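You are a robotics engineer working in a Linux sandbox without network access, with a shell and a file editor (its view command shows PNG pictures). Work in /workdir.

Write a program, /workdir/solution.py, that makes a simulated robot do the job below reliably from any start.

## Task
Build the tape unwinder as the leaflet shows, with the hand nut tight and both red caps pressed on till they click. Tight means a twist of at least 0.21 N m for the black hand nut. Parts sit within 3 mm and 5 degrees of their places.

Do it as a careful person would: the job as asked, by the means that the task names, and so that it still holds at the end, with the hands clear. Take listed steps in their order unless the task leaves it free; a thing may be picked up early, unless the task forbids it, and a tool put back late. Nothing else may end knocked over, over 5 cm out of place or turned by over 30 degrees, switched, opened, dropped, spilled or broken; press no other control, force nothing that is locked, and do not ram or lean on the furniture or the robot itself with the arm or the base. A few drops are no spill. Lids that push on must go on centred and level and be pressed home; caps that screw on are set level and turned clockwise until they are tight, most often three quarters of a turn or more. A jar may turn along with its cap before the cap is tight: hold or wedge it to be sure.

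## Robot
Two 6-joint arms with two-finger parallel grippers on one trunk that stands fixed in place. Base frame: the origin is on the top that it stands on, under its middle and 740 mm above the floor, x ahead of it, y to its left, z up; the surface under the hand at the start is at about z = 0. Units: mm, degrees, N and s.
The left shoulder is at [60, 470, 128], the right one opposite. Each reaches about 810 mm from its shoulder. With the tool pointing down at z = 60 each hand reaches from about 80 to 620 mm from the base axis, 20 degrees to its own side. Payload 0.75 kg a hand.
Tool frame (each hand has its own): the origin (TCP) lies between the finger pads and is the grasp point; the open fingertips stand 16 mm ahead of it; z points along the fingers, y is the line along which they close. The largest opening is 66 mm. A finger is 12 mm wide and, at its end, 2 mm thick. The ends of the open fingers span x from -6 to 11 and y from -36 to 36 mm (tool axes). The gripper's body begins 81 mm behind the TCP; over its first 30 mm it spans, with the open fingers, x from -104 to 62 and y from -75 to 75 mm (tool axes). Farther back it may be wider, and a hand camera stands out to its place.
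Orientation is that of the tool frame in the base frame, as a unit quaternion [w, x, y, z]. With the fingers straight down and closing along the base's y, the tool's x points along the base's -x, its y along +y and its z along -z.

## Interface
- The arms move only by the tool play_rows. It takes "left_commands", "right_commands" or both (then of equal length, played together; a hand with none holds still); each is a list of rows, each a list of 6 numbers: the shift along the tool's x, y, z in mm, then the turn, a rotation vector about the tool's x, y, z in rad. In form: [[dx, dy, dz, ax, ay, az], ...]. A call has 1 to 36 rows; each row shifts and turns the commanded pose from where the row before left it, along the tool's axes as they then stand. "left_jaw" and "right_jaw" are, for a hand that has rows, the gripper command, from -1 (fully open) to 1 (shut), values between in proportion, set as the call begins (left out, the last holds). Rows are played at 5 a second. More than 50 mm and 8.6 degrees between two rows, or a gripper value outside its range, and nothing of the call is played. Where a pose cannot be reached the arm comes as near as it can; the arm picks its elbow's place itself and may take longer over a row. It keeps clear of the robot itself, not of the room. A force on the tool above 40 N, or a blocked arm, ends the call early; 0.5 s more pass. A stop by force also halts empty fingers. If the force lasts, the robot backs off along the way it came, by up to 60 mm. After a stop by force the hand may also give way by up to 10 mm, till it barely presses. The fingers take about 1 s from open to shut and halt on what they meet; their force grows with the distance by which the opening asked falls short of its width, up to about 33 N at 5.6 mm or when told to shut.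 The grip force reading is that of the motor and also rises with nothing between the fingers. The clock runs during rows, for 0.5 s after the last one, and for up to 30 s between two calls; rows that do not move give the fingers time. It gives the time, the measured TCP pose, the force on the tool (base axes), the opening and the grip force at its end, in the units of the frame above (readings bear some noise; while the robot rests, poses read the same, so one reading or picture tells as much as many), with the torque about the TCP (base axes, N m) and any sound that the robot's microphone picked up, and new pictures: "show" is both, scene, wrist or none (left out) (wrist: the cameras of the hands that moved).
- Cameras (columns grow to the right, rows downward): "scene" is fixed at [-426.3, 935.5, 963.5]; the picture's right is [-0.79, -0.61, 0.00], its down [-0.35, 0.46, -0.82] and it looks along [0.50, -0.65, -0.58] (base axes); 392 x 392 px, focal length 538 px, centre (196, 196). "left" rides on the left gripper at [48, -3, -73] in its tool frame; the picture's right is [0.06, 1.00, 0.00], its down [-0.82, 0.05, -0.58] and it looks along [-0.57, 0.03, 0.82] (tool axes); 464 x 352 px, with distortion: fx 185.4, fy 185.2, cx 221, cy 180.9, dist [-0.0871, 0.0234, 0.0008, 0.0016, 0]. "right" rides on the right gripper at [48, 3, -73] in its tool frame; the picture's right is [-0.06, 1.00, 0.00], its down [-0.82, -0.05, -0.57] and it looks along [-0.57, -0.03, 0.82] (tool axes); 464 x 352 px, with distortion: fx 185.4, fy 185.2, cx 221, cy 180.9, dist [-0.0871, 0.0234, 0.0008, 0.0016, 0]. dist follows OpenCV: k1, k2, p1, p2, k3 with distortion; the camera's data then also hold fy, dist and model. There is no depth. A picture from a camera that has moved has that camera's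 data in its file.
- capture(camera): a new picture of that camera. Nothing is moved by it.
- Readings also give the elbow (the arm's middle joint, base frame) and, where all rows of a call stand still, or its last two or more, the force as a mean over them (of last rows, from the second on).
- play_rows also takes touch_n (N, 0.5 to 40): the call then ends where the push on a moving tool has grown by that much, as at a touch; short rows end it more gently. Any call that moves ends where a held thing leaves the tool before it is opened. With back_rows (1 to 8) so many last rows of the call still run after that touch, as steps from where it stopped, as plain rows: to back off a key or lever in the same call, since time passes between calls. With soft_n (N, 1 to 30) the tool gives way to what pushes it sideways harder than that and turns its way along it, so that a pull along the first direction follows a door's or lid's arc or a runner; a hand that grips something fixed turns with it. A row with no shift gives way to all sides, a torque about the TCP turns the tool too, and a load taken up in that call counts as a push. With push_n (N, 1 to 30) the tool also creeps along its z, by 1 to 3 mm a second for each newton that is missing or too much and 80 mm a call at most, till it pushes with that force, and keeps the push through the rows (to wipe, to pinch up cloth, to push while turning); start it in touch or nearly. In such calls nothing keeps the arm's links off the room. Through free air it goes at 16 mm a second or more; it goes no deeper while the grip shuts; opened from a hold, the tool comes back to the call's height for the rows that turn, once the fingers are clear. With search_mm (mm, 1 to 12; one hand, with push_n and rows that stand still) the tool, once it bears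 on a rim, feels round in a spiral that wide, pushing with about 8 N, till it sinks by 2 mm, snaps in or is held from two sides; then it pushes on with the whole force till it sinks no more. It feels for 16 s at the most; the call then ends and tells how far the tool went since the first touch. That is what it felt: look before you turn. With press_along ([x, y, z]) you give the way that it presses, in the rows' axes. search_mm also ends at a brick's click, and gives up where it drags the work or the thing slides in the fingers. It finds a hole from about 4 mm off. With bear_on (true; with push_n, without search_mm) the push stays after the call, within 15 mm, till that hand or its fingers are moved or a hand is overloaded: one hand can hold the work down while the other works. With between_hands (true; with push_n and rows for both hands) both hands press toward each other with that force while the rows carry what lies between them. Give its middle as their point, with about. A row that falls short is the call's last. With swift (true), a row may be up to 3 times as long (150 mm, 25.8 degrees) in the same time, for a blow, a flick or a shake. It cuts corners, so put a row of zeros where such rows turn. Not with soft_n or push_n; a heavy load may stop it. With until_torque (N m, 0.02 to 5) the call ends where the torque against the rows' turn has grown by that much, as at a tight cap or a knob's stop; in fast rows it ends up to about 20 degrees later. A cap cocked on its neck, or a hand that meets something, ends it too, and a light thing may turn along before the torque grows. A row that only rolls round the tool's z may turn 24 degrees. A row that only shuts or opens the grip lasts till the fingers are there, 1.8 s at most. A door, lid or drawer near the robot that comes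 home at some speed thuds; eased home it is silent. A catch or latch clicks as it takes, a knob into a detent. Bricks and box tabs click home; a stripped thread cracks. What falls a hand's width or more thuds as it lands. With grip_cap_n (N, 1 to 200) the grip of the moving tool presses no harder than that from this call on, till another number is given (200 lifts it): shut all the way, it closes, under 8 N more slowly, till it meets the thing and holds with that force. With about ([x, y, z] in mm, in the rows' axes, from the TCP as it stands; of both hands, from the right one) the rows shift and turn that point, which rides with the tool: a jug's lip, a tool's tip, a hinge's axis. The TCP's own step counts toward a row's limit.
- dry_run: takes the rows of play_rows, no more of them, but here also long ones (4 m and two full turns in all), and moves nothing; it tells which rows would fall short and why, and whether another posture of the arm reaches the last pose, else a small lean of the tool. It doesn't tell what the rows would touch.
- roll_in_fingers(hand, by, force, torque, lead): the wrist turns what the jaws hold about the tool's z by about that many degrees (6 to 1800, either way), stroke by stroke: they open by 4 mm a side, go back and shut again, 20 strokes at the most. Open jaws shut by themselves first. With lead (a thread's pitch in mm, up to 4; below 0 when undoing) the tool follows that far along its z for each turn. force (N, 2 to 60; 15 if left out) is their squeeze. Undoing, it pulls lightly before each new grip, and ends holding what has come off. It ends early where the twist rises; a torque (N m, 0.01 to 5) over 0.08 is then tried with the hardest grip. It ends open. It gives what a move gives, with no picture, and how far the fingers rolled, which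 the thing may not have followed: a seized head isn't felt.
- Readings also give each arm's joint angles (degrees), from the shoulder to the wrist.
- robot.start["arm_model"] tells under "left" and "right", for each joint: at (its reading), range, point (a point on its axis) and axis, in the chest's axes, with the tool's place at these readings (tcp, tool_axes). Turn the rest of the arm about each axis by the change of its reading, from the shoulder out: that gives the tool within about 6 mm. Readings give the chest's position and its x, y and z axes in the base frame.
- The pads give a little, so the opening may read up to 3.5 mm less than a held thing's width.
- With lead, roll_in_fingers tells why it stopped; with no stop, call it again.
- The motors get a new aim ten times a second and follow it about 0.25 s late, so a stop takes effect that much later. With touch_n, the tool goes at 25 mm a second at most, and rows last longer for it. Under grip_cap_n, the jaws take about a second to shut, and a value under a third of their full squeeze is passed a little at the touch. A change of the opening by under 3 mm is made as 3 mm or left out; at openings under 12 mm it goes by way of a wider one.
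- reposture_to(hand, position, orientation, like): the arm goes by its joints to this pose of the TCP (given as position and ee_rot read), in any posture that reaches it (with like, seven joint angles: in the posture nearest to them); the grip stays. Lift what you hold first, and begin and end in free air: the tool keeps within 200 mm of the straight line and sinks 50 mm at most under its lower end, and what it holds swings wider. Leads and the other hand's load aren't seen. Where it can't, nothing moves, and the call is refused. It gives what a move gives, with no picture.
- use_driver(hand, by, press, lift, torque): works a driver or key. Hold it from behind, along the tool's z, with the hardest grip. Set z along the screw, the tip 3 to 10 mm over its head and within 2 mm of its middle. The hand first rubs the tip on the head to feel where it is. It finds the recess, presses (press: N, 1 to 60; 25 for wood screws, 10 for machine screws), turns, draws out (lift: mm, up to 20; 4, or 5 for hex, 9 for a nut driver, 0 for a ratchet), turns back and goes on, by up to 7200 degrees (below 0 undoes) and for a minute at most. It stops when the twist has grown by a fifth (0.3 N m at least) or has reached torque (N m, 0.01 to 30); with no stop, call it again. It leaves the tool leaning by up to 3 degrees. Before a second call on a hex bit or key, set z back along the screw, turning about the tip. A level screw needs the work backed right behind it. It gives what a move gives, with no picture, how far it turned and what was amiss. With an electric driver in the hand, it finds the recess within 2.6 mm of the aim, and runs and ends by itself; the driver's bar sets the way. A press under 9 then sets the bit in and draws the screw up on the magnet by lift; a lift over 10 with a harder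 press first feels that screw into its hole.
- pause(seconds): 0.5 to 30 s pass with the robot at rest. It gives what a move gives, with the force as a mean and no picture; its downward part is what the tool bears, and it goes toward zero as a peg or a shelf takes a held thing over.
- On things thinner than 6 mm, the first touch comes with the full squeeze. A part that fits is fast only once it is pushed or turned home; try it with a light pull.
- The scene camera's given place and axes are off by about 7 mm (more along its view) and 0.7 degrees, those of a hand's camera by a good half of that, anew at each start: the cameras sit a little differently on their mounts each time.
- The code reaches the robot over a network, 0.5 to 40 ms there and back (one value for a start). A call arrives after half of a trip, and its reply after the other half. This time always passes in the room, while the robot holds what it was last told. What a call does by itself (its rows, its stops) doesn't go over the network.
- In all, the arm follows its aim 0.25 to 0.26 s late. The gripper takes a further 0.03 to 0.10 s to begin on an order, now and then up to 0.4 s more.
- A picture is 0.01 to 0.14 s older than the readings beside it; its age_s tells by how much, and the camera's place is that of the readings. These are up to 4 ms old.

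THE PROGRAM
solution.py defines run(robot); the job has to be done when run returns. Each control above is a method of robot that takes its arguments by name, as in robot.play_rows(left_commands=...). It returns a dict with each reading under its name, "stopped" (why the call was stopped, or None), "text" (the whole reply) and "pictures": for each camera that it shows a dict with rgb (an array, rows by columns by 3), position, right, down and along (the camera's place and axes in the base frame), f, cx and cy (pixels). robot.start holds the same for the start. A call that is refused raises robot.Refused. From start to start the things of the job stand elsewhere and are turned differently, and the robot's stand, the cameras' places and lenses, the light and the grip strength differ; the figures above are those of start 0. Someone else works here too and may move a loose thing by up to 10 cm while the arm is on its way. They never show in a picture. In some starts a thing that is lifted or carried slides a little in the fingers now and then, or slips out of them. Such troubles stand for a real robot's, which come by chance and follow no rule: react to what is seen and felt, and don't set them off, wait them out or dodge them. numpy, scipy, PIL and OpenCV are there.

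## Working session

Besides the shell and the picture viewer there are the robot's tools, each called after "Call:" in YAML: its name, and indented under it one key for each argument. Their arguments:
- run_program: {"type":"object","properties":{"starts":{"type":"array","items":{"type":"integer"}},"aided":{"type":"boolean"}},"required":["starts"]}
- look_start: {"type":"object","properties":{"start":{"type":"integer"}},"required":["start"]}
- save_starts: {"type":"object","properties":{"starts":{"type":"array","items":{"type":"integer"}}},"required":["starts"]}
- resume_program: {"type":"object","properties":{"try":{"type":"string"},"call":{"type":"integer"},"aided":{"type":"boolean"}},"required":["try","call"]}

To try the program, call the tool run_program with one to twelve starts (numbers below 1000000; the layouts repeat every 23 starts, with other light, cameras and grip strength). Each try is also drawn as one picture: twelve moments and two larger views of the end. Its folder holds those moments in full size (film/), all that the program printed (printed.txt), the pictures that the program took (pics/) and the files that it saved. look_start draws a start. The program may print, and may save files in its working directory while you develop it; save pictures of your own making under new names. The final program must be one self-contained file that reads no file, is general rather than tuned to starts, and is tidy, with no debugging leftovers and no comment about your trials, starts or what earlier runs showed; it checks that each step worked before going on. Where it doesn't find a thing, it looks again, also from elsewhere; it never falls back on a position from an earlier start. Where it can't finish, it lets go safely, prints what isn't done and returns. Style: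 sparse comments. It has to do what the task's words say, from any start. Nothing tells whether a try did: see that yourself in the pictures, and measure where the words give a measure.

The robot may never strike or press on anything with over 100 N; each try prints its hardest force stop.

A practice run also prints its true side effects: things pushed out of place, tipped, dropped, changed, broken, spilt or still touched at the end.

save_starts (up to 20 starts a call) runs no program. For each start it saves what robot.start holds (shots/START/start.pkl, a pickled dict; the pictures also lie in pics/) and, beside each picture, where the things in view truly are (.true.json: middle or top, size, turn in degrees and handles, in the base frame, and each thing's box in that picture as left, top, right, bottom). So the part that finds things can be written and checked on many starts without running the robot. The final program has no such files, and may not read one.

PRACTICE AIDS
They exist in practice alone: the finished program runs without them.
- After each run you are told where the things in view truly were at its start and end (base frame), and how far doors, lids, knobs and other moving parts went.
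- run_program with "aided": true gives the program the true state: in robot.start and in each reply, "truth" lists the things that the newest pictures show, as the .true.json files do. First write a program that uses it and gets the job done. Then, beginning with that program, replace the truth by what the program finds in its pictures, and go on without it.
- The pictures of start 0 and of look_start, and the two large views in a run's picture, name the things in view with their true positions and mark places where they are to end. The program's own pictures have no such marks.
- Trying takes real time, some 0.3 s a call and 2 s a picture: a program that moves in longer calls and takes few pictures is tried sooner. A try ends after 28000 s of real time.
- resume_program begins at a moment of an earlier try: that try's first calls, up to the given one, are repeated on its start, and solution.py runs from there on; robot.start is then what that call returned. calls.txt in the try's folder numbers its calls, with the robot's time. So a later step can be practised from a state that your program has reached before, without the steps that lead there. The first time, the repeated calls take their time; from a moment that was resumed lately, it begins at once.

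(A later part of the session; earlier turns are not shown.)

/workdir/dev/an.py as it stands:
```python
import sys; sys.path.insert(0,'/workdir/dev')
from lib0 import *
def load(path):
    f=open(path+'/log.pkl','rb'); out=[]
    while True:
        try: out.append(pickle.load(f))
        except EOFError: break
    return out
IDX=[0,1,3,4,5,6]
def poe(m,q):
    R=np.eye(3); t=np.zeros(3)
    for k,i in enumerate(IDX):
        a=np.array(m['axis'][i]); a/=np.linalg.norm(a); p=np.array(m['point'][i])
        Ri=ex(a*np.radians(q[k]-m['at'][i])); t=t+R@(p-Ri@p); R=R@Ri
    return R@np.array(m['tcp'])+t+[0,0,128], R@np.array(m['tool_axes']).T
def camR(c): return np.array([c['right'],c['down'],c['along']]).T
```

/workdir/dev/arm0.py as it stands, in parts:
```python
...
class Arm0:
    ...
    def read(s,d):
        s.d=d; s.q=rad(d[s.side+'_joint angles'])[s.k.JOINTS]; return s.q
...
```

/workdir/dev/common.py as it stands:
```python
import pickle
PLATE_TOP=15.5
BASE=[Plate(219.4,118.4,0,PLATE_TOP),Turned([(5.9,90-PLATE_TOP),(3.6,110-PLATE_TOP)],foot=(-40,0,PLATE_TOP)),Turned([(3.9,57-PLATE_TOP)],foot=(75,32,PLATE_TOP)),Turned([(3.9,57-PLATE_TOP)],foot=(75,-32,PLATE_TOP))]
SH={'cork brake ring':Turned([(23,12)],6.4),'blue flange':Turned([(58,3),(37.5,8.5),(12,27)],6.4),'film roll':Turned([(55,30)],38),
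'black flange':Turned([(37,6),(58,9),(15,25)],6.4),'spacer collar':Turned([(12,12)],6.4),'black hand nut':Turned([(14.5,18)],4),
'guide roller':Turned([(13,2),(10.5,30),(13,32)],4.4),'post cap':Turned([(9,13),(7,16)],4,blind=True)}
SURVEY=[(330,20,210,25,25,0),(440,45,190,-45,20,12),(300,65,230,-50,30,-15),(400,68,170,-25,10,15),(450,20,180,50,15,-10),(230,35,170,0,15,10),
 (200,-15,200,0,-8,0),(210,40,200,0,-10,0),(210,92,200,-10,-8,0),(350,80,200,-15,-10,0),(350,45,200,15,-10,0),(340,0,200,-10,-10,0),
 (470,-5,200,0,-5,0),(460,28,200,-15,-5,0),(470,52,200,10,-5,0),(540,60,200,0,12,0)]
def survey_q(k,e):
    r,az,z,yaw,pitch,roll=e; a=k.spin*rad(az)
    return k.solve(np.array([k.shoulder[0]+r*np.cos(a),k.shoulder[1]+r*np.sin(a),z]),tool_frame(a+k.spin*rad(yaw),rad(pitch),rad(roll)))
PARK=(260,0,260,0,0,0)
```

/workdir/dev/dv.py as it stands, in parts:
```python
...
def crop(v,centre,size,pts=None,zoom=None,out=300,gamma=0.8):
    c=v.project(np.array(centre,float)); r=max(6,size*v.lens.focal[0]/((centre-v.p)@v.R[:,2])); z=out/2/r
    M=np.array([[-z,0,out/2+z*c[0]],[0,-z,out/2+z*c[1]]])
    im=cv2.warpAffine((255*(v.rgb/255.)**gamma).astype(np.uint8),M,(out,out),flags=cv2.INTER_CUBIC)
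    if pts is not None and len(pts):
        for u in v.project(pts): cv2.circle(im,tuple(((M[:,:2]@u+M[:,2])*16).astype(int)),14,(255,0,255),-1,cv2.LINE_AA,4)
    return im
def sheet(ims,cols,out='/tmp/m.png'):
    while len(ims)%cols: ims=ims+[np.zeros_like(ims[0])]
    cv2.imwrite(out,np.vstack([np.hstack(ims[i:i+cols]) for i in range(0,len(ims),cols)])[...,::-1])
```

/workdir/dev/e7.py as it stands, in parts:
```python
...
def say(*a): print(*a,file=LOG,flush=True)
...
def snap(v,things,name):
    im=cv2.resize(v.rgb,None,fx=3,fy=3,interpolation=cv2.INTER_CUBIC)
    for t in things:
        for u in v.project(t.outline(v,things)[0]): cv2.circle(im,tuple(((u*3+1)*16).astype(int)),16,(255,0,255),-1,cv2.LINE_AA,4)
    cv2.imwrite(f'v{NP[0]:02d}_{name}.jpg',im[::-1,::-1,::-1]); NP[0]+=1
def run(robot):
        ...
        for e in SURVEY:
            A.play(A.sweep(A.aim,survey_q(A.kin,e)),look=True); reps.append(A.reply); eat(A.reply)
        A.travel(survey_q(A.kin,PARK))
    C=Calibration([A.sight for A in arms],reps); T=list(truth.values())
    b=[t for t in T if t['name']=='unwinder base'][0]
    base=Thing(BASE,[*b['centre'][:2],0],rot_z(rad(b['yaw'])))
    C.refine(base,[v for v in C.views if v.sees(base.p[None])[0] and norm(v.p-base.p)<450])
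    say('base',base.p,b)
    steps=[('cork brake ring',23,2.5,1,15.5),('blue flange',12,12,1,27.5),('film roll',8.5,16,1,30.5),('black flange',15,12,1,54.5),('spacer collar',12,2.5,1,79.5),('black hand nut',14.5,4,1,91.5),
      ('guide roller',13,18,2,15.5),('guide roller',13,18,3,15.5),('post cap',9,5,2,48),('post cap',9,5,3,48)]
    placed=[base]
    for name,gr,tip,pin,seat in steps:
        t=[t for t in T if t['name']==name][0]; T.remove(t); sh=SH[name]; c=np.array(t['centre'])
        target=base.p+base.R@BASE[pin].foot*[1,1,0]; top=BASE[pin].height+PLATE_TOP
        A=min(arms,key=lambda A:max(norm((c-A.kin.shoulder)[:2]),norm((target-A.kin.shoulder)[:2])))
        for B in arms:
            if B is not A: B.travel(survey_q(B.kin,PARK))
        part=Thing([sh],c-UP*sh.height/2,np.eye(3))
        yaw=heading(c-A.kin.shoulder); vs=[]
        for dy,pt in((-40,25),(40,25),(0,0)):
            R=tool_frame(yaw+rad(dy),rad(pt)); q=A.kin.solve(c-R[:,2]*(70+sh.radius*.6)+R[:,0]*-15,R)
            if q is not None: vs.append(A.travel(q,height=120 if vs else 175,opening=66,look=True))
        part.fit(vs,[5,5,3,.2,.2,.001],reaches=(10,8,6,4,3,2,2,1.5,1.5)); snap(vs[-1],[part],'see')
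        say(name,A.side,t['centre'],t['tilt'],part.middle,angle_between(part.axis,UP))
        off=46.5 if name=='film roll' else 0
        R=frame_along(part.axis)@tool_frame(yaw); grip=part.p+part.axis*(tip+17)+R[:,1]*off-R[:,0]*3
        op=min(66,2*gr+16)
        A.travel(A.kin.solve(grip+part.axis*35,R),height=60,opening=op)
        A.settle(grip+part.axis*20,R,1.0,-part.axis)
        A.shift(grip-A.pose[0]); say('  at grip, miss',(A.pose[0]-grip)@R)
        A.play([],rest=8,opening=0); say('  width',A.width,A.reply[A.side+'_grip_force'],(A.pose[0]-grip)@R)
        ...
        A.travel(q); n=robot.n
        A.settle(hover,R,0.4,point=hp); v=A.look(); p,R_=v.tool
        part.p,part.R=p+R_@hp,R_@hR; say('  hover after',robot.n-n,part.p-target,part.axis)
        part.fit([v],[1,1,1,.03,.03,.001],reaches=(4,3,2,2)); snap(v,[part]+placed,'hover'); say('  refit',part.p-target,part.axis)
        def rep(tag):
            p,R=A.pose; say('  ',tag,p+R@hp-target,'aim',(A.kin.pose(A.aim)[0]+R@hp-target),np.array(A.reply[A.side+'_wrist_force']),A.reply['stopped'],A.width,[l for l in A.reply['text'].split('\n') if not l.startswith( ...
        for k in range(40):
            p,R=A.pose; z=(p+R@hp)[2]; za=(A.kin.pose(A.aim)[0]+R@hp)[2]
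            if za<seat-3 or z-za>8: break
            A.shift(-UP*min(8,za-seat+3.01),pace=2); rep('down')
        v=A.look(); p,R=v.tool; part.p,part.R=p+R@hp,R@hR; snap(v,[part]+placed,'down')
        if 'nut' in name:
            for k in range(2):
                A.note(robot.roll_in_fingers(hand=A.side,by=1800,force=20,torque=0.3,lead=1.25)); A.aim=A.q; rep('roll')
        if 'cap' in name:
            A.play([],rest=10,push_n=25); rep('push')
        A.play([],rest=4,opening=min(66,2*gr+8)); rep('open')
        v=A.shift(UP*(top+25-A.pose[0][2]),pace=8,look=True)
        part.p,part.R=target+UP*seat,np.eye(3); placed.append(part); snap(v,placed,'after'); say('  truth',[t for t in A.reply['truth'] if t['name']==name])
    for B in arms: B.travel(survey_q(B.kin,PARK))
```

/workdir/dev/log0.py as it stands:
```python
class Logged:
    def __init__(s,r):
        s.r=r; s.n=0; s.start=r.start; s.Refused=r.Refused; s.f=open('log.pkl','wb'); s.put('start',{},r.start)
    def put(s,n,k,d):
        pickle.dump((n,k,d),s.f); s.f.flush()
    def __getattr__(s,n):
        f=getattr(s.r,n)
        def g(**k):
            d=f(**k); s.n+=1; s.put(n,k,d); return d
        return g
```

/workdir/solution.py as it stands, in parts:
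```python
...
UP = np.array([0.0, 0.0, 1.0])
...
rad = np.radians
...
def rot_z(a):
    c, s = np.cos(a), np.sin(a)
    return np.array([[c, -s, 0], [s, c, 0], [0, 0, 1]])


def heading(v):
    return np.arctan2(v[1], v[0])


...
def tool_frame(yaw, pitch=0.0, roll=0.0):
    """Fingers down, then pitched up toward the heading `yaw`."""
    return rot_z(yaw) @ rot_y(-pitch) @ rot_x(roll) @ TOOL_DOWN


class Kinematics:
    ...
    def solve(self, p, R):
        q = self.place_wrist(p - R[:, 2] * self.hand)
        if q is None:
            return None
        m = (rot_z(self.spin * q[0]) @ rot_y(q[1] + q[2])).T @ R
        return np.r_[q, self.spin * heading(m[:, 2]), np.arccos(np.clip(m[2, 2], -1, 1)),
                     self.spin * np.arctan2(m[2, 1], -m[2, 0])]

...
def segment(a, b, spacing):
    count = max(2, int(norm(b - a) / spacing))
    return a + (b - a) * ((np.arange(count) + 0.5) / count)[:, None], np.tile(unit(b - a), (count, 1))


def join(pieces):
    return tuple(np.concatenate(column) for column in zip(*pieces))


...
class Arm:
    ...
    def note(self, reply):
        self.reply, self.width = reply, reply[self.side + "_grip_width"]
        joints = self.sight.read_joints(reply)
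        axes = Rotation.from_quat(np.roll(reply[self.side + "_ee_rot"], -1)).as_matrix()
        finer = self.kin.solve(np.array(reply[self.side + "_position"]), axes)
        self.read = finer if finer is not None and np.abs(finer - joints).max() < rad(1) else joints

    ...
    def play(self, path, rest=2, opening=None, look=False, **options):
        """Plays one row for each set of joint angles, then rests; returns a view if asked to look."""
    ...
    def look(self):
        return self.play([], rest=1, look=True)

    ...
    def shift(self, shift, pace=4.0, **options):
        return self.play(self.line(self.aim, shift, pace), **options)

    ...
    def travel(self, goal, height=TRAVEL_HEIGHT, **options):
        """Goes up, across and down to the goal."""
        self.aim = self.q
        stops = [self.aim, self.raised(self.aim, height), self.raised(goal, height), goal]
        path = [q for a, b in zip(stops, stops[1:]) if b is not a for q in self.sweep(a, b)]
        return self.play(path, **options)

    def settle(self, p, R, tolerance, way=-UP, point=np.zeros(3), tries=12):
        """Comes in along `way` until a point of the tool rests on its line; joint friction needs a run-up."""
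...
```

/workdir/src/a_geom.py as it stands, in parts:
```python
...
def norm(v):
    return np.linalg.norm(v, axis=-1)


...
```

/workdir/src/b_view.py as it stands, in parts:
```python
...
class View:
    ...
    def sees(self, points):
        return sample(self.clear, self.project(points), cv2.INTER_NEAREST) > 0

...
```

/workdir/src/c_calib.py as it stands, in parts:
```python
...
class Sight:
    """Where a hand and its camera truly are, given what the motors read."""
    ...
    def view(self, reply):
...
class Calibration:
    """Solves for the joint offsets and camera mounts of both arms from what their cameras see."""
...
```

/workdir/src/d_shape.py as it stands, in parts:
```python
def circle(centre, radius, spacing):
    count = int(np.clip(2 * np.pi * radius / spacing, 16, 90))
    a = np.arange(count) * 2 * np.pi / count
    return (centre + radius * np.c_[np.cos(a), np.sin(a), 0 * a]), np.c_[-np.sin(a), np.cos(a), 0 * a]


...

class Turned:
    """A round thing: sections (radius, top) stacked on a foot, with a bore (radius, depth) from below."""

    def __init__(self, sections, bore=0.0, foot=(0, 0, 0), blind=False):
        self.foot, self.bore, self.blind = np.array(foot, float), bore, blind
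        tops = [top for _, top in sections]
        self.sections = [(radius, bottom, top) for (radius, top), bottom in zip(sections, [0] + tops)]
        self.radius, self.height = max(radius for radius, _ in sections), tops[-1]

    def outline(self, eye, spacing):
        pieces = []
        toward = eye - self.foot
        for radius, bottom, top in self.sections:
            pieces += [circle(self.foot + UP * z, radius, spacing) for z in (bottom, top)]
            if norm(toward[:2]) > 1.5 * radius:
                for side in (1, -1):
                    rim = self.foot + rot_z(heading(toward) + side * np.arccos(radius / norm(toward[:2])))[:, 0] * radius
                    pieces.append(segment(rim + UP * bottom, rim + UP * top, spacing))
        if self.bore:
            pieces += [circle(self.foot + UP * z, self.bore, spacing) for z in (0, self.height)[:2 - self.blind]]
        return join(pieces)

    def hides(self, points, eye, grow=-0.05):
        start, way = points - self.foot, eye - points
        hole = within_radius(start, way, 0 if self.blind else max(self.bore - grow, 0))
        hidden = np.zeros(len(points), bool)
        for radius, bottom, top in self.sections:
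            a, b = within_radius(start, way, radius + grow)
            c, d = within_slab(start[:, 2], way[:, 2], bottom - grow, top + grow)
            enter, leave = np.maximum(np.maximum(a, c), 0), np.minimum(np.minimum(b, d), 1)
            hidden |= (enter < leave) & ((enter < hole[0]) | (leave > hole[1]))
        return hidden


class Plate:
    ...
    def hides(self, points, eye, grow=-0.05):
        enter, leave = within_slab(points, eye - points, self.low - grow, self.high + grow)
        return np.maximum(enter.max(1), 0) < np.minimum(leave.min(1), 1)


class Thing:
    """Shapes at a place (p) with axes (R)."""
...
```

```bash
cd /workdir && cut -c1-220 runs/011_start0/log.txt
```

```text
base [300.51 -33.08   0.  ] {'name': 'unwinder base', 'centre': [303.0, -33.0, 55.0], 'size': [220.0, 120.0, 110.0], 'yaw': -91.0, 'tilt': 0, 'foot_top_z': [0.0, 110.0]}
cork brake ring left [381.0, 412.0, 6.0] 0 [378.4  412.     4.67] 0.6548576539946669
  at grip, miss [ 0.66  3.14 -5.67]
  width 44.6 32.5 [ 0.45 -2.43 -5.75]
  in hand [ 2.68  2.49 25.24] [-0. -0. -1.] -> [ 2.89  0.36 25.86] [ 0.01  0.01 -1.  ] 44.6
  hover after 4 [  0.19   0.54 115.27] [ 0. -0.  1.]
  refit [  0.18   0.45 115.02] [-0.  0.  1.]
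   down [  0.85  -0.42 108.63] aim [  0.32   0.37 104.85] [  7.6 -14.1   2.9] None 44.3 []
   down [  1.16  -0.77 101.81] aim [ 0.33  0.3  96.85] [  7.1 -13.6   2.2] None 44.3 []
   down [ 1.06 -0.71 94.89] aim [ 0.35  0.23 88.84] [ 4.4 -9.1  2.7] None 44.3 []
   down [ 0.97 -0.76 88.78] aim [ 0.37  0.16 80.83] [  5.4 -11.7   6.8] None 44.3 []
   down [ 0.5  -1.27 84.45] aim [ 0.41  0.02 72.81] [ 2.6 -5.3  3.1] None 44.3 []
   open [ 0.92 -1.6  82.74] aim [ 0.44 -0.02 72.81] [ 3.3 -7.6  2.7] None 54.2 []
  truth [{'name': 'cork brake ring', 'centre': [305.0, 7.0, 22.0], 'size': [46.0, 46.0, 12.0], 'yaw': 87.0, 'tilt': 0, 'foot_top_z': [16.0, 28.0]}]
blue flange left [236.0, 400.0, 20.0] 7 [234.47 399.19  19.18] 6.2242295106804235
  at grip, miss [-0.48 -0.01  1.56]
  width 24.6 33.3 [-0.39 -0.56  1.92]
  in hand [ 3.3   0.72 27.09] [ 0.   -0.01 -1.  ] -> [ 3.21  0.68 26.57] [ 0.01  0.   -1.  ] 24.6
  hover after 8 [  0.53   0.56 114.97] [-0. -0.  1.]
  refit [  0.53   0.51 115.05] [-0. -0.  1.]
   down [  0.56  -0.1  108.66] aim [  0.04  -0.11 108.1 ] [  7.6 -13.9   3.1] None 24.6 []
   down [  0.69  -0.5  101.46] aim [  0.08  -0.13 100.1 ] [  6.7 -12.2   1.2] None 24.6 []
   down [ 0.43  0.15 91.87] aim [ 0.03 -0.11 92.1 ] [  7.5 -14.8   1.2] None 24.6 []
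   down [ 0.43 -1.57 87.92] aim [ 0.14 -0.35 84.07] [  4.7 -10.    1.1] None 24.6 []
   down [ 1.02 -1.63 82.91] aim [ 0.14 -0.43 76.06] [ 3.5 -7.9  2.9] None 24.6 []
   down [ 0.93 -2.08 76.6 ] aim [ 0.16 -0.5  68.05] [ 4.4 -7.   2.1] None 24.6 []
   open [ 0.7  -1.92 75.79] aim [ 0.13 -0.55 68.05] [ 4.1 -8.9  3.3] None 31.7 []
  truth [{'name': 'blue flange', 'centre': [304.0, 7.0, 42.0], 'size': [116.0, 116.0, 27.0], 'yaw': -178.0, 'tilt': 0, 'foot_top_z': [28.0, 55.0]}]
film roll left [411.0, 318.0, 23.0] 0 [407.82 317.59  22.42] 0.19837913945508182
  at grip, miss [ 0.13 -0.08 -1.39]
  width 16.8 33.0 [ 0.3 -0.7 -0.4]
  in hand [  2.25 -45.71  33.56] [ 0. -0. -1.] -> [  2.45 -46.09  34.21] [ 0.01 -0.   -1.  ] 16.8
  hover after 7 [ -0.23   0.5  117.15] [0. 0. 1.]
  refit [ -0.73   0.51 115.86] [0.01 0.01 1.  ]
   down [  0.19  -0.22 109.63] aim [ -0.28   0.33 105.12] [  9.9 -16.4   2.1] None 16.6 []
   down [  0.38  -0.3  101.33] aim [-0.28  0.32 97.12] [  9.  -15.2   1.9] None 16.6 []
   down [ 0.56 -0.18 94.23] aim [-0.28  0.32 89.12] [  7.7 -14.    0.1] None 16.6 []
   down [ 0.44  0.05 86.13] aim [-0.28  0.32 81.12] [  8.6 -14.8   0.9] None 16.6 []
   down [ 0.82 -0.56 80.3 ] aim [-0.19  0.19 73.09] [  7.5 -12.4   1. ] None 16.6 []
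   down [ 1.15 -1.03 74.23] aim [-0.14  0.   65.13] [  6.8 -10.6  -0.2] None 16.6 []
   open [ 0.77 -0.4  74.37] aim [-0.23  0.13 65.16] [-2.   4.2 -4.2] None 24.6 []
  truth [{'name': 'film roll', 'centre': [303.0, 7.0, 47.0], 'size': [110.0, 110.0, 30.0], 'yaw': -126.0, 'tilt': 0, 'foot_top_z': [32.0, 62.0]}]
black flange right [451.0, -424.0, 21.0] 0 [ 448.24 -424.1    21.52] 0.4614047703391328
  at grip, miss [-0.09  1.2   0.01]
  width 30.7 33.3 [0.01 1.32 0.21]
  in hand [ 3.07 -1.25 28.78] [-0. -0. -1.] -> [ 3.18  0.03 28.65] [ 0.01  0.   -1.  ] 30.7
  hover after 6 [ -0.03  -0.39 116.9 ] [ 0. -0.  1.]
  refit [  0.05  -0.36 116.9 ] [0. 0. 1.]
   down [  0.51   0.44 109.43] aim [  0.31  -0.02 107.69] [ 7.8 15.3  3.4] None 30.7 []
   down [ 0.61  0.09 99.24] aim [ 0.29 -0.1  99.7 ] [ 8.2 16.8  2. ] None 30.7 []
   down [ 0.69  0.17 91.13] aim [ 0.27 -0.06 91.69] [10.1 17.6  2.6] None 30.7 []
   down [ 0.36  0.41 84.92] aim [ 0.32 -0.03 83.69] [ 8.9 16.5  0.9] None 30.7 []
   down [ 0.46  0.33 84.59] aim [ 0.52  0.09 75.66] [ 6.  12.3  7.9] None 30.7 []
   open [ 1.76  0.86 82.57] aim [ 0.71  0.21 75.64] [ 6.4 12.8  2.3] None 37.8 []
  truth [{'name': 'black flange', 'centre': [304.0, 7.0, 70.0], 'size': [116.0, 116.0, 25.0], 'yaw': 40.0, 'tilt': 0, 'foot_top_z': [57.0, 82.0]}]
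spacer collar right [410.0, -139.0, 6.0] 0 [ 407.73 -138.79    6.  ] 0.280752896124607
  at grip, miss [ 0.11  0.49 -1.55]
  width 22.7 32.9 [ 0.19  0.56 -0.75]
  in hand [ 2.73 -0.57 20.26] [ 0.  0. -1.] -> [ 2.56 -0.3  19.56] [ 0.05  0.02 -1.  ] 22.7
  hover after 7 [ -0.42  -0.3  113.63] [0.01 0.   1.  ]
  refit [ -0.33   0.04 113.11] [ 0.01 -0.02  1.  ]
   down [  0.37   0.59 105.72] aim [  0.38  -0.35 105.98] [ 6.4 11.2  3.9] None 22.7 []
   down [ 0.58  1.01 98.72] aim [ 0.38 -0.35 97.98] [5.5 9.9 3.1] None 22.7 []
   down [ 0.79  1.23 90.92] aim [ 0.38 -0.35 89.98] [4.8 9.8 3.6] None 22.7 []
   down [ 0.57  0.69 82.15] aim [ 0.34 -0.42 82.  ] [3.1 5.9 1.1] None 22.7 []
   down [ 0.66  0.83 81.99] aim [ 0.43 -0.28 76.46] [ 6.6 13.5  9.1] None 22.7 []
   open [ 0.42 -0.25 82.71] aim [ 0.39 -0.35 76.47] [-0.2 -1.3  0.1] None 31.8 []
  truth [{'name': 'spacer collar', 'centre': [304.0, 7.0, 88.0], 'size': [24.0, 24.0, 12.0], 'yaw': 111.0, 'tilt': 0, 'foot_top_z': [82.0, 94.0]}]
black hand nut right [272.0, -307.0, 17.0] 0 [ 269.24 -307.08   17.12] 1.3755444611736394
  at grip, miss [ 1.14 -0.5   0.01]
  width 0.0 24.8 [ 1.77 -0.79  1.48]
  in hand [ 1.22  0.79 19.52] [ 0. -0. -1.] -> [ 1.02  0.96 19.52] [-0.   -0.04 -1.  ] 0.0
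  hover after 5 [ -0.42  -0.21 114.72] [0. 0. 1.]
  refit [ -0.32  -0.37 115.07] [ 0.01 -0.    1.  ]
   down [  0.37  -0.52 106.87] aim [  0.19  -0.24 106.36] [ 2.9  5.7 -2.6] None 0.0 []
   down [  0.63  -0.15 106.71] aim [ 0.34  0.04 98.34] [ 7.3 15.1  6.7] None 0.0 []
   roll [  0.66  -0.23 106.81] aim [  0.66  -0.23 106.81] [ 5.8 12.5  4.6] the jaws are shut, and hold nothing 0.0 ['fingers rolled: 0.0', 'strokes: 0', 'stopped: the jaws are shut, and hold nothing']
   roll [  0.51  -0.21 106.81] aim [  0.51  -0.21 106.81] [ 6.5 11.4  3.5] the jaws are shut, and hold nothing 0.0 ['fingers rolled: 0.0', 'strokes: 0', 'stopped: the jaws are shut, and hold nothing']
   open [  1.88  -1.67 108.91] aim [  0.49  -0.27 106.81] [-2.5 -5.1 -1.5] None 37.0 []
  truth [{'name': 'black hand nut', 'centre': [254.0, -373.0, 17.0], 'size': [29.0, 29.0, 18.0], 'yaw': -179.0, 'tilt': 0, 'foot_top_z': [8.0, 26.0]}]
guide roller right [212.0, -189.0, 16.0] 0 [ 208.76 -190.27   15.88] 0.732223684131442
  at grip, miss [-1.02 -0.72 -1.12]
  width 23.0 32.8 [-1.04 -1.17 -0.92]
  in hand [ 3.97  1.36 35.92] [ 0.   -0.01 -1.  ] -> [ 4.19  0.25 35.17] [-0.   -0.01 -1.  ] 23.0
  hover after 11 [-0.12 -0.7  61.94] [-0.  0.  1.]
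  refit [ 0.07 -0.79 61.76] [-0.    0.01  1.  ]
   down [ 0.09 -0.05 55.18] aim [-0.09 -0.28 53.95] [1.1 1.3 4.2] None 23.0 []
   down [ 0.49  0.09 46.59] aim [-0.09 -0.28 45.95] [1.3 1.7 3.6] None 23.0 []
   down [ 0.2   0.03 39.29] aim [-0.1  -0.27 37.95] [0.3 1.6 3.8] None 23.0 []
   down [-0.19 -0.06 31.63] aim [-0.19 -0.4  29.96] [-1.1 -0.3  5.7] None 23.0 []
   down [-0.48 -0.12 22.73] aim [-0.2  -0.4  21.96] [-0.9  0.2  4. ] None 23.0 []
   down [-0.08 -0.48 16.84] aim [-0.2  -0.39 13.96] [ 0.1  1.2 10.4] None 22.9 []
   down [-0.08 -0.38 16.64] aim [-0.2  -0.39 12.49] [-3.4 -4.9 11.6] None 22.9 []
   open [-0.18 -0.28 16.64] aim [-0.2  -0.39 12.49] [ 0.1  0.3 -0.5] None 33.9 []
  truth [{'name': 'guide roller', 'centre': [334.0, -108.0, 32.0], 'size': [26.0, 26.0, 32.0], 'yaw': -49.0, 'tilt': 0, 'foot_top_z': [16.0, 48.0]}, {'name': 'guide roller', 'centre': [284.0, -219.0, 20.0], 'size': [26.0
guide roller right [284.0, -219.0, 20.0] 20 [ 283.03 -221.77   20.73] 9.212270045666132
  at grip, miss [ 0.93 -0.69 -0.49]
  width 22.7 33.2 [ 0.29  0.81 -0.11]
  in hand [ 2.81 -0.91 35.1 ] [-0.  0. -1.] -> [ 0.61 -1.15 33.88] [ 0.07  0.04 -1.  ] 22.6
  hover after 4 [ 0.17 -0.5  62.38] [-0.  0.  1.]
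  refit [ 0.33 -0.52 63.28] [-0.01 -0.    1.  ]
   down [ 0.17 -0.58 53.99] aim [-0.09  0.32 53.61] [1.  1.2 4. ] None 22.6 []
   down [-0.34 -0.35 48.42] aim [-0.12  0.23 45.61] [-0.1  0.1 11.1] None 22.6 []
   down [ 0.37  0.09 44.66] aim [ 0.02  0.54 37.59] [-1.  -2.6 15.4] None 21.8 []
   down [ 0.92  1.06 41.42] aim [ 0.18  0.79 29.56] [-1.2 -3.  20.6] None 21.3 []
   open [ 0.81  0.97 41.14] aim [ 0.16  0.7  29.57] [-0.9 -0.3  0.3] None 34.2 []
  truth [{'name': 'guide roller', 'centre': [334.0, -108.0, 32.0], 'size': [26.0, 26.0, 32.0], 'yaw': -49.0, 'tilt': 0, 'foot_top_z': [16.0, 48.0]}, {'name': 'guide roller', 'centre': [270.0, -107.0, 32.0], 'size': [26.0
post cap right [220.0, -464.0, 16.0] 0 [ 218.31 -464.59   15.59] 4.337356658976888
  at grip, miss [ 0.24 -0.31 -0.27]
  width 17.0 33.5 [ 0.53 -0.67  0.16]
  in hand [ 2.36  0.64 21.85] [ 0.  0. -1.] -> [ 1.92  0.1  23.73] [-0.   -0.04 -1.  ] 17.0
  hover after 4 [-0.08 -0.55 63.58] [0. 0. 1.]
  refit [-0.09 -0.47 63.56] [ 0.02 -0.    1.  ]
   down [ 0.74  0.29 55.54] aim [ 0.26  0.21 54.14] [0.8 2.1 5.1] None 17.0 []
   down [ 0.82  0.57 48.24] aim [ 0.24  0.25 46.14] [0.8 0.4 7.9] None 17.0 []
   down [ 0.86  0.69 48.03] aim [ 0.28  0.27 44.99] [ 1.7  3.3 10.1] None 17.0 []
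   push [ 2.51  2.88 41.55] aim [ 2.51  2.88 41.55] [-3.2 -4.  29.4] None 16.6 ['heard: snap']
   open [ 4.54  1.58 42.03] aim [ 2.46  2.97 41.54] [-0.2 -1.5  0.9] None 26.6 ['heard: pop']
  truth [{'name': 'post cap', 'centre': [334.0, -108.0, 56.0], 'size': [18.0, 18.0, 16.0], 'yaw': 40.0, 'tilt': 0, 'foot_top_z': [48.0, 64.0]}, {'name': 'post cap', 'centre': [276.0, -451.0, 16.0], 'size': [18.0, 18.0, 1
post cap right [276.0, -451.0, 16.0] 0 [ 274.47 -451.35   16.62] 3.0058210833976924
  at grip, miss [0.84 0.18 0.41]
  width 16.8 33.0 [ 0.96 -0.49  1.03]
  in hand [ 2.05  0.52 20.97] [-0. -0. -1.] -> [ 2.01 -0.06 21.67] [ 0.05 -0.02 -1.  ] 16.8
  hover after 6 [ 0.19 -0.05 62.05] [-0.  0.  1.]
  refit [ 0.05 -0.11 62.37] [0.01 0.01 1.  ]
   down [ 0.25 -0.19 54.52] aim [ 0.22 -0.31 53.56] [0.6 1.7 4.2] None 16.8 []
   down [ 0.55  0.04 48.83] aim [ 0.21 -0.31 45.56] [-0.8  0.1  8.5] None 16.8 []
   down [ 0.55  0.24 48.83] aim [ 0.21 -0.31 44.99] [ 1.5  3.  11.2] None 16.8 []
   push [ 0.92  1.9  43.12] aim [ 0.92  1.9  43.12] [-1.  -2.1 28.7] None 16.6 ['heard: snap']
   open [ 2.7   0.9  43.32] aim [ 0.91  1.9  43.12] [0.  0.2 0.7] None 26.6 []
  truth [{'name': 'post cap', 'centre': [334.0, -108.0, 56.0], 'size': [18.0, 18.0, 16.0], 'yaw': 40.0, 'tilt': 0, 'foot_top_z': [48.0, 64.0]}, {'name': 'post cap', 'centre': [270.0, -107.0, 57.0], 'size': [18.0, 18.0, 1
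```

View /workdir/runs/011_start0/film.png

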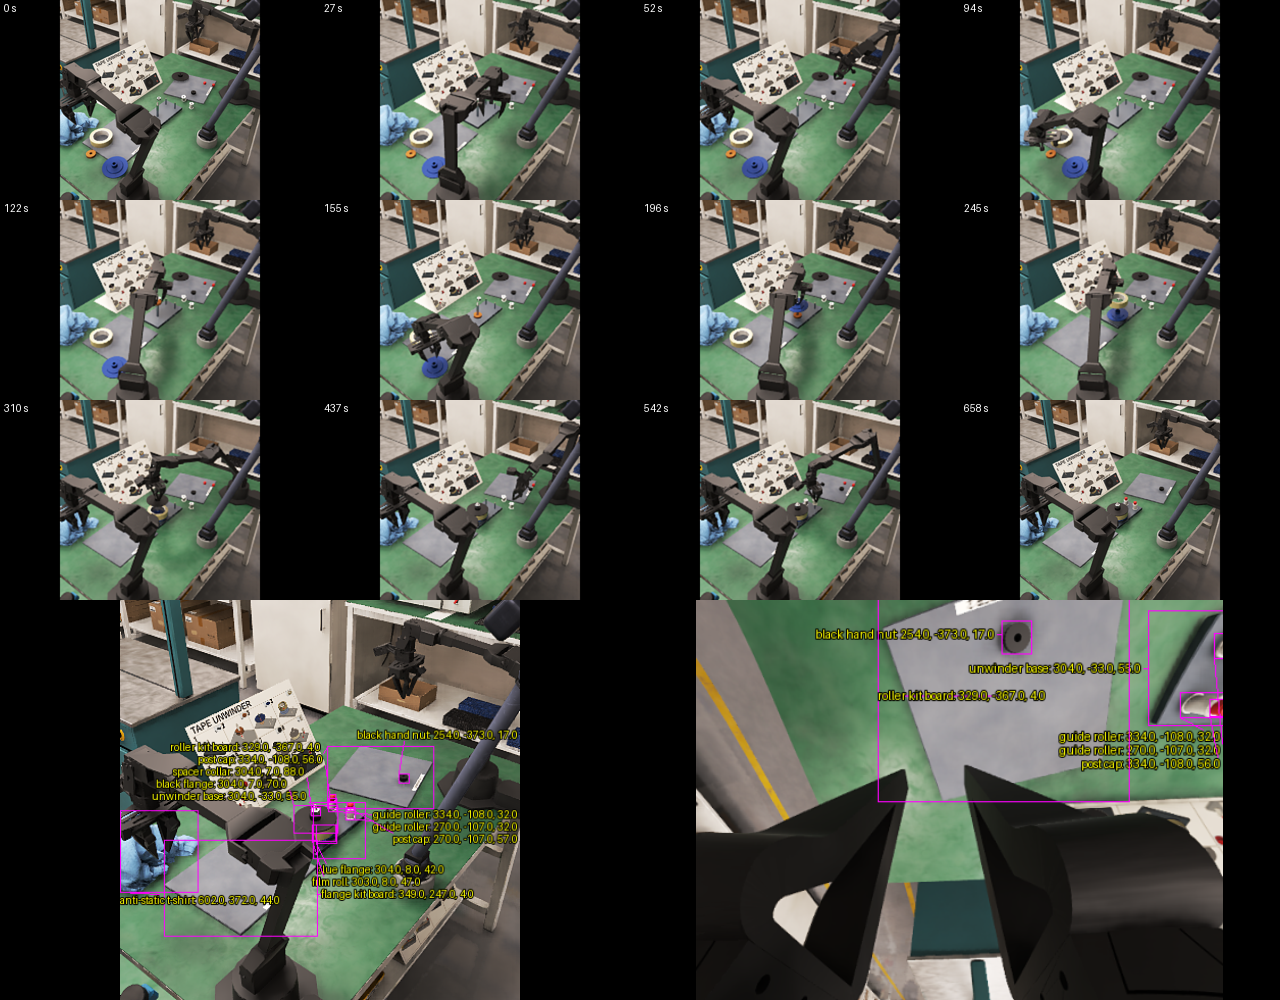

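```bash
cd /workdir/runs/011_start0 && ls *.jpg | tr '\n' ' '; cat > /workdir/dev/vm.py <<'E'
import sys,cv2,numpy as np
# vm.py cols scale x0 y0 x1 y1 files
cols=int(sys.argv[1]); sc=float(sys.argv[2]); x0,y0,x1,y1=map(int,sys.argv[3:7]); ims=[]
for f in sys.argv[7:]:
    im=cv2.resize(cv2.imread(f)[y0:y1,x0:x1],None,fx=sc,fy=sc,interpolation=cv2.INTER_AREA)
    cv2.putText(im,f.split('/')[-1][:-4],(3,14),0,0.5,(0,255,255),1); ims.append(im)
while len(ims)%cols: ims.append(0*ims[0])
cv2.imwrite('/tmp/m.png',np.vstack([np.hstack(ims[i:i+cols]) for i in range(0,len(ims),cols)]))
E
python3 /workdir/dev/vm.py 4 0.42 270 250 1170 1050 v01* v02* v06* v07* v11* v12* v16* v17* v21* v22* v23* v24* v31* v32* v41* v42*
```

```text
v00_see.jpg v01_held.jpg v02_hover.jpg v03_down.jpg v04_after.jpg v05_see.jpg v06_held.jpg v07_hover.jpg v08_down.jpg v09_after.jpg v10_see.jpg v11_held.jpg v12_hover.jpg v13_down.jpg v14_after.jpg v15_see.jpg v16_held.jpg v17_hover.jpg v18_down.jpg v19_after.jpg v20_see.jpg v21_held.jpg v22_hover.jpg v23_down.jpg v24_after.jpg v25_see.jpg v26_held.jpg v27_hover.jpg v28_down.jpg v29_after.jpg v30_see.jpg v31_held.jpg v32_hover.jpg v33_down.jpg v34_after.jpg v35_see.jpg v36_held.jpg v37_hover.jpg v38_down.jpg v39_after.jpg v40_see.jpg v41_held.jpg v42_hover.jpg v43_down.jpg v44_after.jpg v45_see.jpg v46_held.jpg v47_hover.jpg v48_down.jpg v49_after.jpg 
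```

View /tmp/m.png

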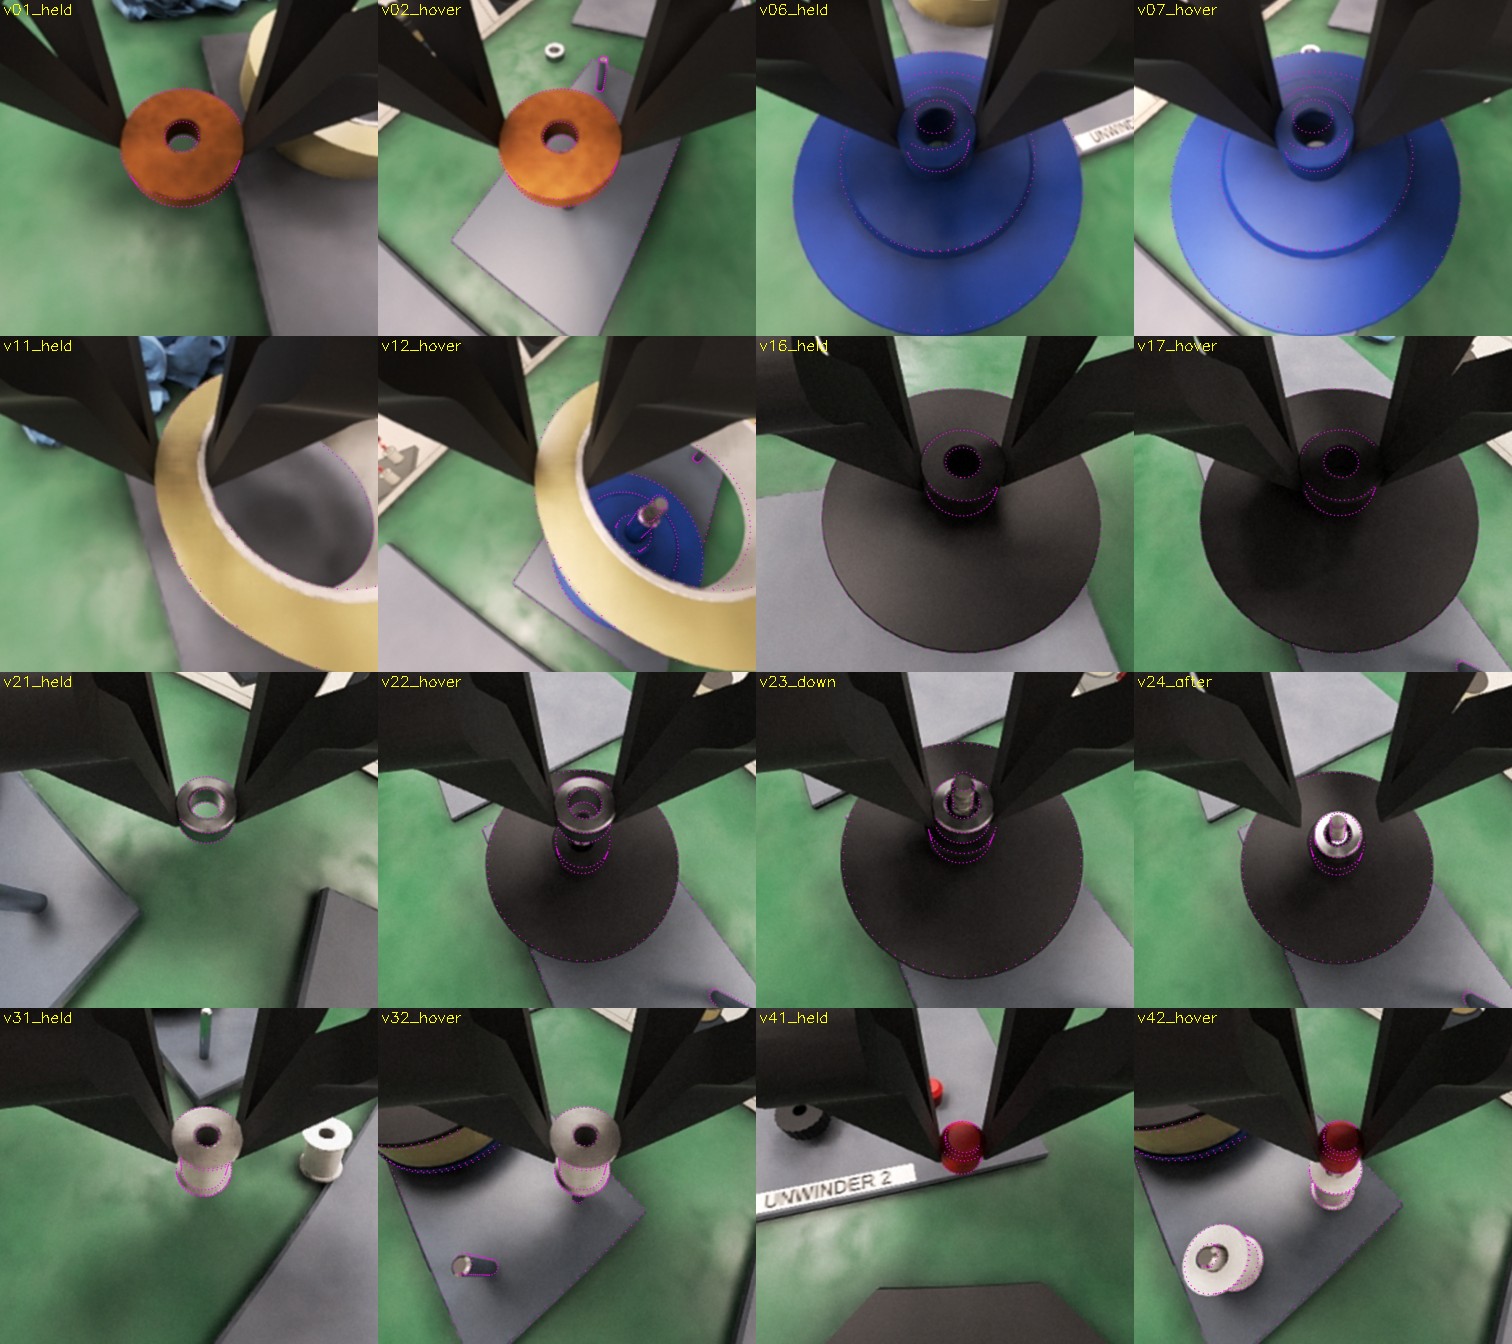

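```bash
cd /workdir && cat > /tmp/t8.py <<'E'
exec(open('/workdir/dev/dv.py').read())
L=load('/workdir/runs/011_start0')
P=[(i,d) for i,(n,k,d) in enumerate(L) if d.get('pictures')][33:]
S=[Sight(L[0][2],h) for h in ('left','right')]
C=Calibration(S,[d for n,k,d in L[1:] if d.get('pictures')][:32])
V=[[s for s in S if s.side in d['pictures']][0].view(d) for i,d in P]
print(len(V))
ims=[]
def best(c,sel,n=2,r=18):
    c=np.array(c,float)
    for v in sorted([v for v in V[sel] if v.sees(c[None])[0]],key=lambda v:norm(v.p-c))[:n]: ims.append(crop(v,c,r,out=330,gamma=0.6))
best([218,-464.5,16],slice(-14,-10),3,15)
best([252,-373,17],slice(-14,None),3,22)
best([209,-190,16],slice(-28,-24),2,24)
best([301,7,100],slice(-36,-32),2,20)
best([301,7,100],slice(-28,None),2,20)
best([331,-108,52],slice(-8,None),3,20)
best([331,-108,52],slice(-20,-14),1,20)
sheet(ims,4)
E
python3 /tmp/t8.py
```

```text
70
```

View /tmp/m.png

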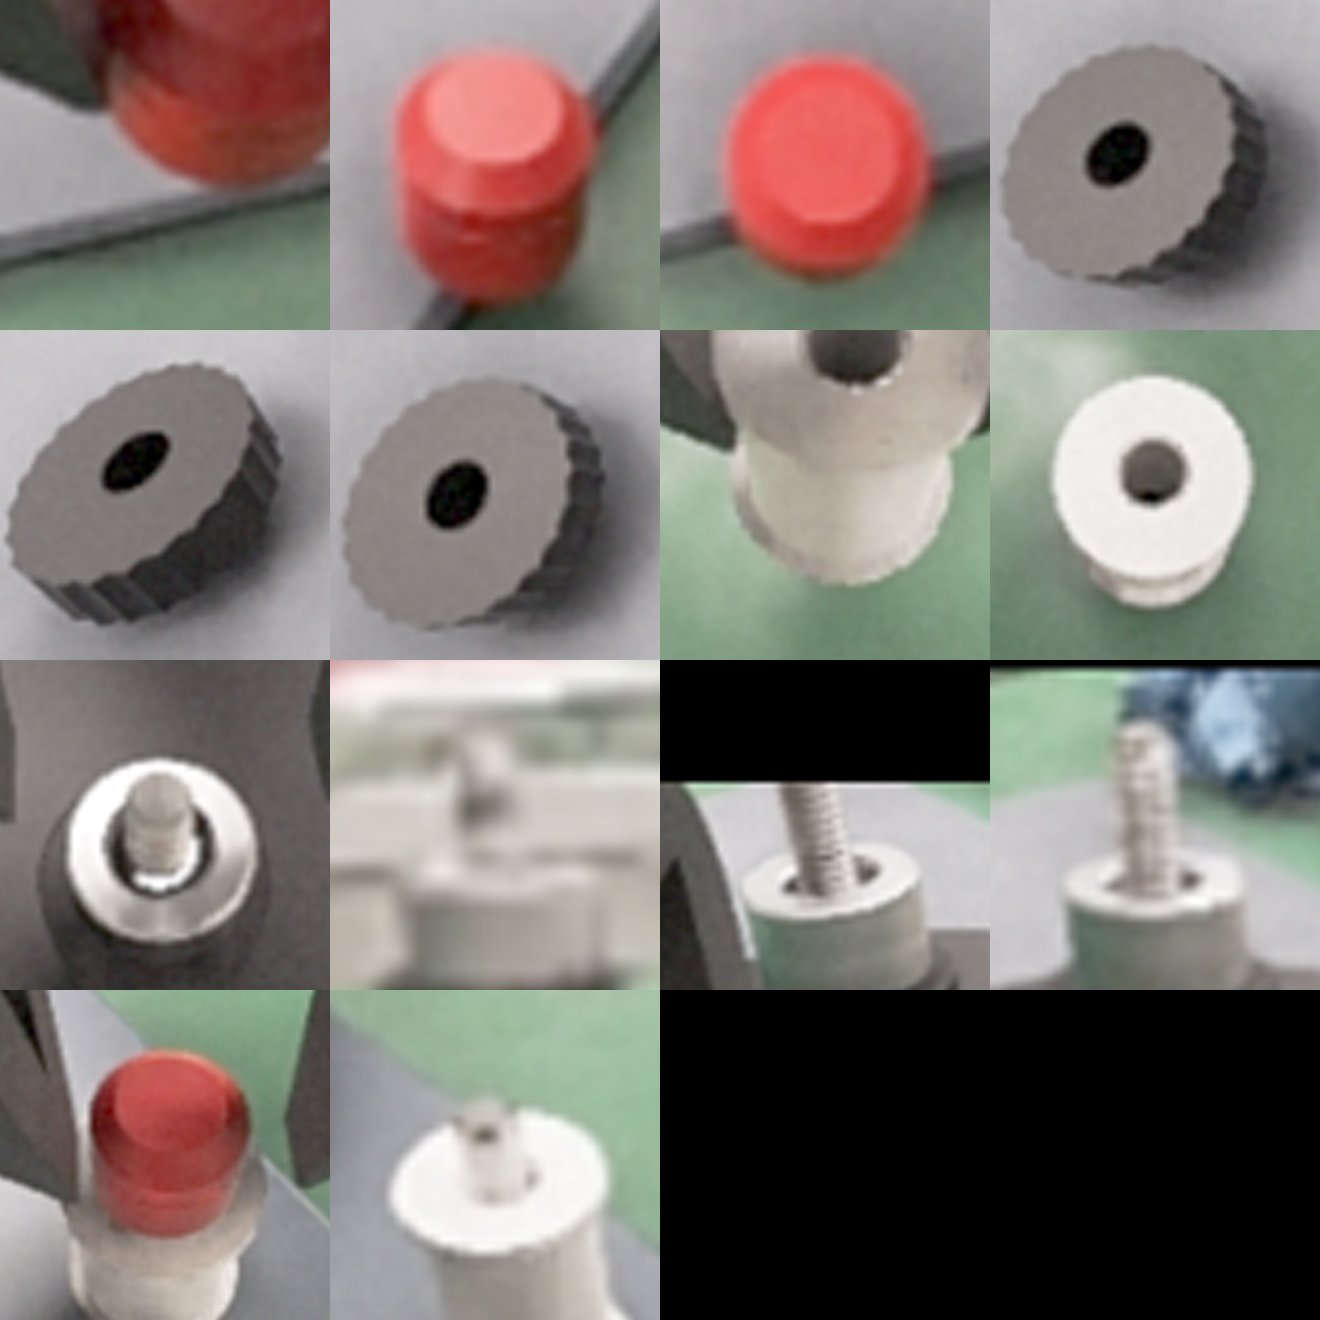

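```bash
cd /workdir
python3 - <<'E'
s=open('src/d_shape.py').read()
i=s.index('class Turned:'); j=s.index('    def hides(self, points, eye, grow=-0.05):\n        start, way')
s=s[:i]+'''class Turned:
    """A round thing, given by its profile (radius, height) and the radius of its bore."""

    def __init__(self, profile, bore=0.0, foot=(0, 0, 0), blind=False):
        self.profile, self.bore, self.foot, self.blind = profile, bore, np.array(foot, float), blind
        self.sections = [(min(r0, r1), z0, z1) for (r0, z0), (r1, z1) in zip(profile, profile[1:]) if z1 > z0]
        self.radius, self.height = np.max(profile, 0)

    def outline(self, eye, spacing):
        rims = self.profile + [(self.bore, z) for z in (0, self.height)[:2 - self.blind] if self.bore]
        pieces = [circle(self.foot + UP * z, radius, spacing) for radius, z in rims]
        toward = eye - self.foot
        for (radius, bottom), (next_radius, top) in zip(self.profile, self.profile[1:]):
            if radius == next_radius and norm(toward[:2]) > 1.5 * radius:
                for side in (1, -1):
                    edge = rot_z(heading(toward) + side * np.arccos(radius / norm(toward[:2])))[:, 0] * radius
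                    pieces.append(segment(self.foot + edge + UP * bottom, self.foot + edge + UP * top, spacing))
        return join(pieces)

'''+s[j:]
open('src/d_shape.py','w').write(s)
s=open('dev/common.py').read()
i=s.index('PLATE_TOP'); j=s.index('SURVEY')
s=s[:i]+'''PLATE_TOP=16
BASE=[Plate(219.4,118.4,0,15.7),Turned([(5.9,0),(5.9,74),(3.6,74),(3.6,94)],foot=(-40,0,16)),Turned([(3.9,0),(3.9,41)],foot=(75,32,16)),Turned([(3.9,0),(3.9,41)],foot=(75,-32,16))]
SH={'cork brake ring':Turned([(23,0),(23,12)],6.4),'blue flange':Turned([(58,0),(58,4),(37.5,4),(37.5,9),(12,9),(12,27)],6.4),'film roll':Turned([(55,0),(55,30)],38),
'black flange':Turned([(37,0),(37,5),(58,5),(58,9),(15,9),(15,25)],6.4),'spacer collar':Turned([(12,0),(12,12)],6.4),'black hand nut':Turned([(14.2,0),(14.2,18)],3.7),
'guide roller':Turned([(13,0),(13,1.5),(11,1.5),(11,30.5),(13,30.5),(13,32)],4.3),'post cap':Turned([(9,0),(9,13),(6,16)],4,blind=True)}
'''+s[j:]
open('dev/common.py','w').write(s)
s=open('dev/e7.py').read()
s=s.replace("('cork brake ring',23,2.5,1,15.5),('blue flange',12,12,1,27.5),('film roll',8.5,16,1,30.5),('black flange',15,12,1,54.5),('spacer collar',12,2.5,1,79.5),('black hand nut',14.5,4,1,91.5)","('cork brake ring',23,2.5,1,16),('blue flange',12,12,1,28),('film roll',8.5,16,1,32),('black flange',15,12,1,57),('spacer collar',12,2.5,1,82),('black hand nut',14.5,4,1,94)").replace('15.5','16')
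s=s.replace('''        part=Thing([sh],c-UP*sh.height/2,np.eye(3))
        yaw=heading(c-A.kin.shoulder); vs=[]
        for dy,pt in((-40,25),(40,25),(0,0)):
            R=tool_frame(yaw+rad(dy),rad(pt)); q=A.kin.solve(c-R[:,2]*(70+sh.radius*.6)+R[:,0]*-15,R)
            if q is not None: vs.append(A.travel(q,height=120 if vs else 175,opening=66,look=True))
''','''        for again in range(3):
            part=Thing([sh],c-UP*sh.height/2,np.eye(3))
            yaw=heading(c-A.kin.shoulder); vs=[]
            for dy,pt in((-40,25),(40,25),(0,0)):
                R=tool_frame(yaw+rad(dy),rad(pt)); q=A.kin.solve(c-R[:,2]*(70+sh.radius*.6)+R[:,0]*-15,R)
                if q is not None: vs.append(A.travel(q,height=120 if vs else 175,opening=66,look=True)); say('  view',[u['centre'] for u in A.reply['truth'] if u['name']==name])
            now=[np.array(u['centre']) for u in A.reply['truth'] if u['name']==name and norm(np.array(u['centre'])-c)<120 and not any(norm(np.array(u['centre'])-o['centre'])<3 for o in T)]
            if not now or min(norm(u-c) for u in now)<3: break
            c=min(now,key=lambda u:norm(u-c)); say('moved to',c)
''')
s=s.replace('''            if za<seat-3 or z-za>8: break
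            A.shift(-UP*min(8,za-seat+3.01),pace=2); rep('down')
''','''            if z<seat+0.7 or A.reply[A.side+'_wrist_force'][2]>12: break
            A.shift(-UP*min(8,z-seat+2),pace=2); rep('down')
''')
s=s.replace('''            for k in range(2):
                A.note(robot.roll_in_fingers(hand=A.side,by=1800,force=20,torque=0.3,lead=1.25)); A.aim=A.q; rep('roll')
        if 'cap' in name:
            A.play([],rest=10,push_n=25); rep('push')
''','''            for k in range(6):
                A.note(robot.roll_in_fingers(hand=A.side,by=1080,force=20,torque=0.3,lead=1.25)); A.aim=A.q; rep('roll')
                v=A.look(); snap(v,placed,'roll'); say(A.reply[A.side+'_moment'],[t for t in A.reply['truth'] if t['name'] in(name,'unwinder base')])
        if 'cap' in name:
            A.play([],rest=4,opening=30); rep('open')
            v=A.shift(UP*25,look=True); say([t for t in A.reply['truth'] if t['name']==name])
            R=tool_frame(yaw); hp=np.array([3,0,17.]); A.play([],rest=6,opening=0)
            A.settle(target+UP*70-R@hp,R,0.7,point=hp); A.shift(-UP*5); rep('touch')
            A.play([],rest=10,push_n=15); rep('push15')
            A.play([],rest=10,push_n=25); rep('push25')
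            A.shift(UP*25); rep('up')
''')
open('dev/e7.py','w').write(s)
E
cat src/*.py dev/common.py dev/log0.py dev/e7.py > solution.py
```

```text
(no output)
```

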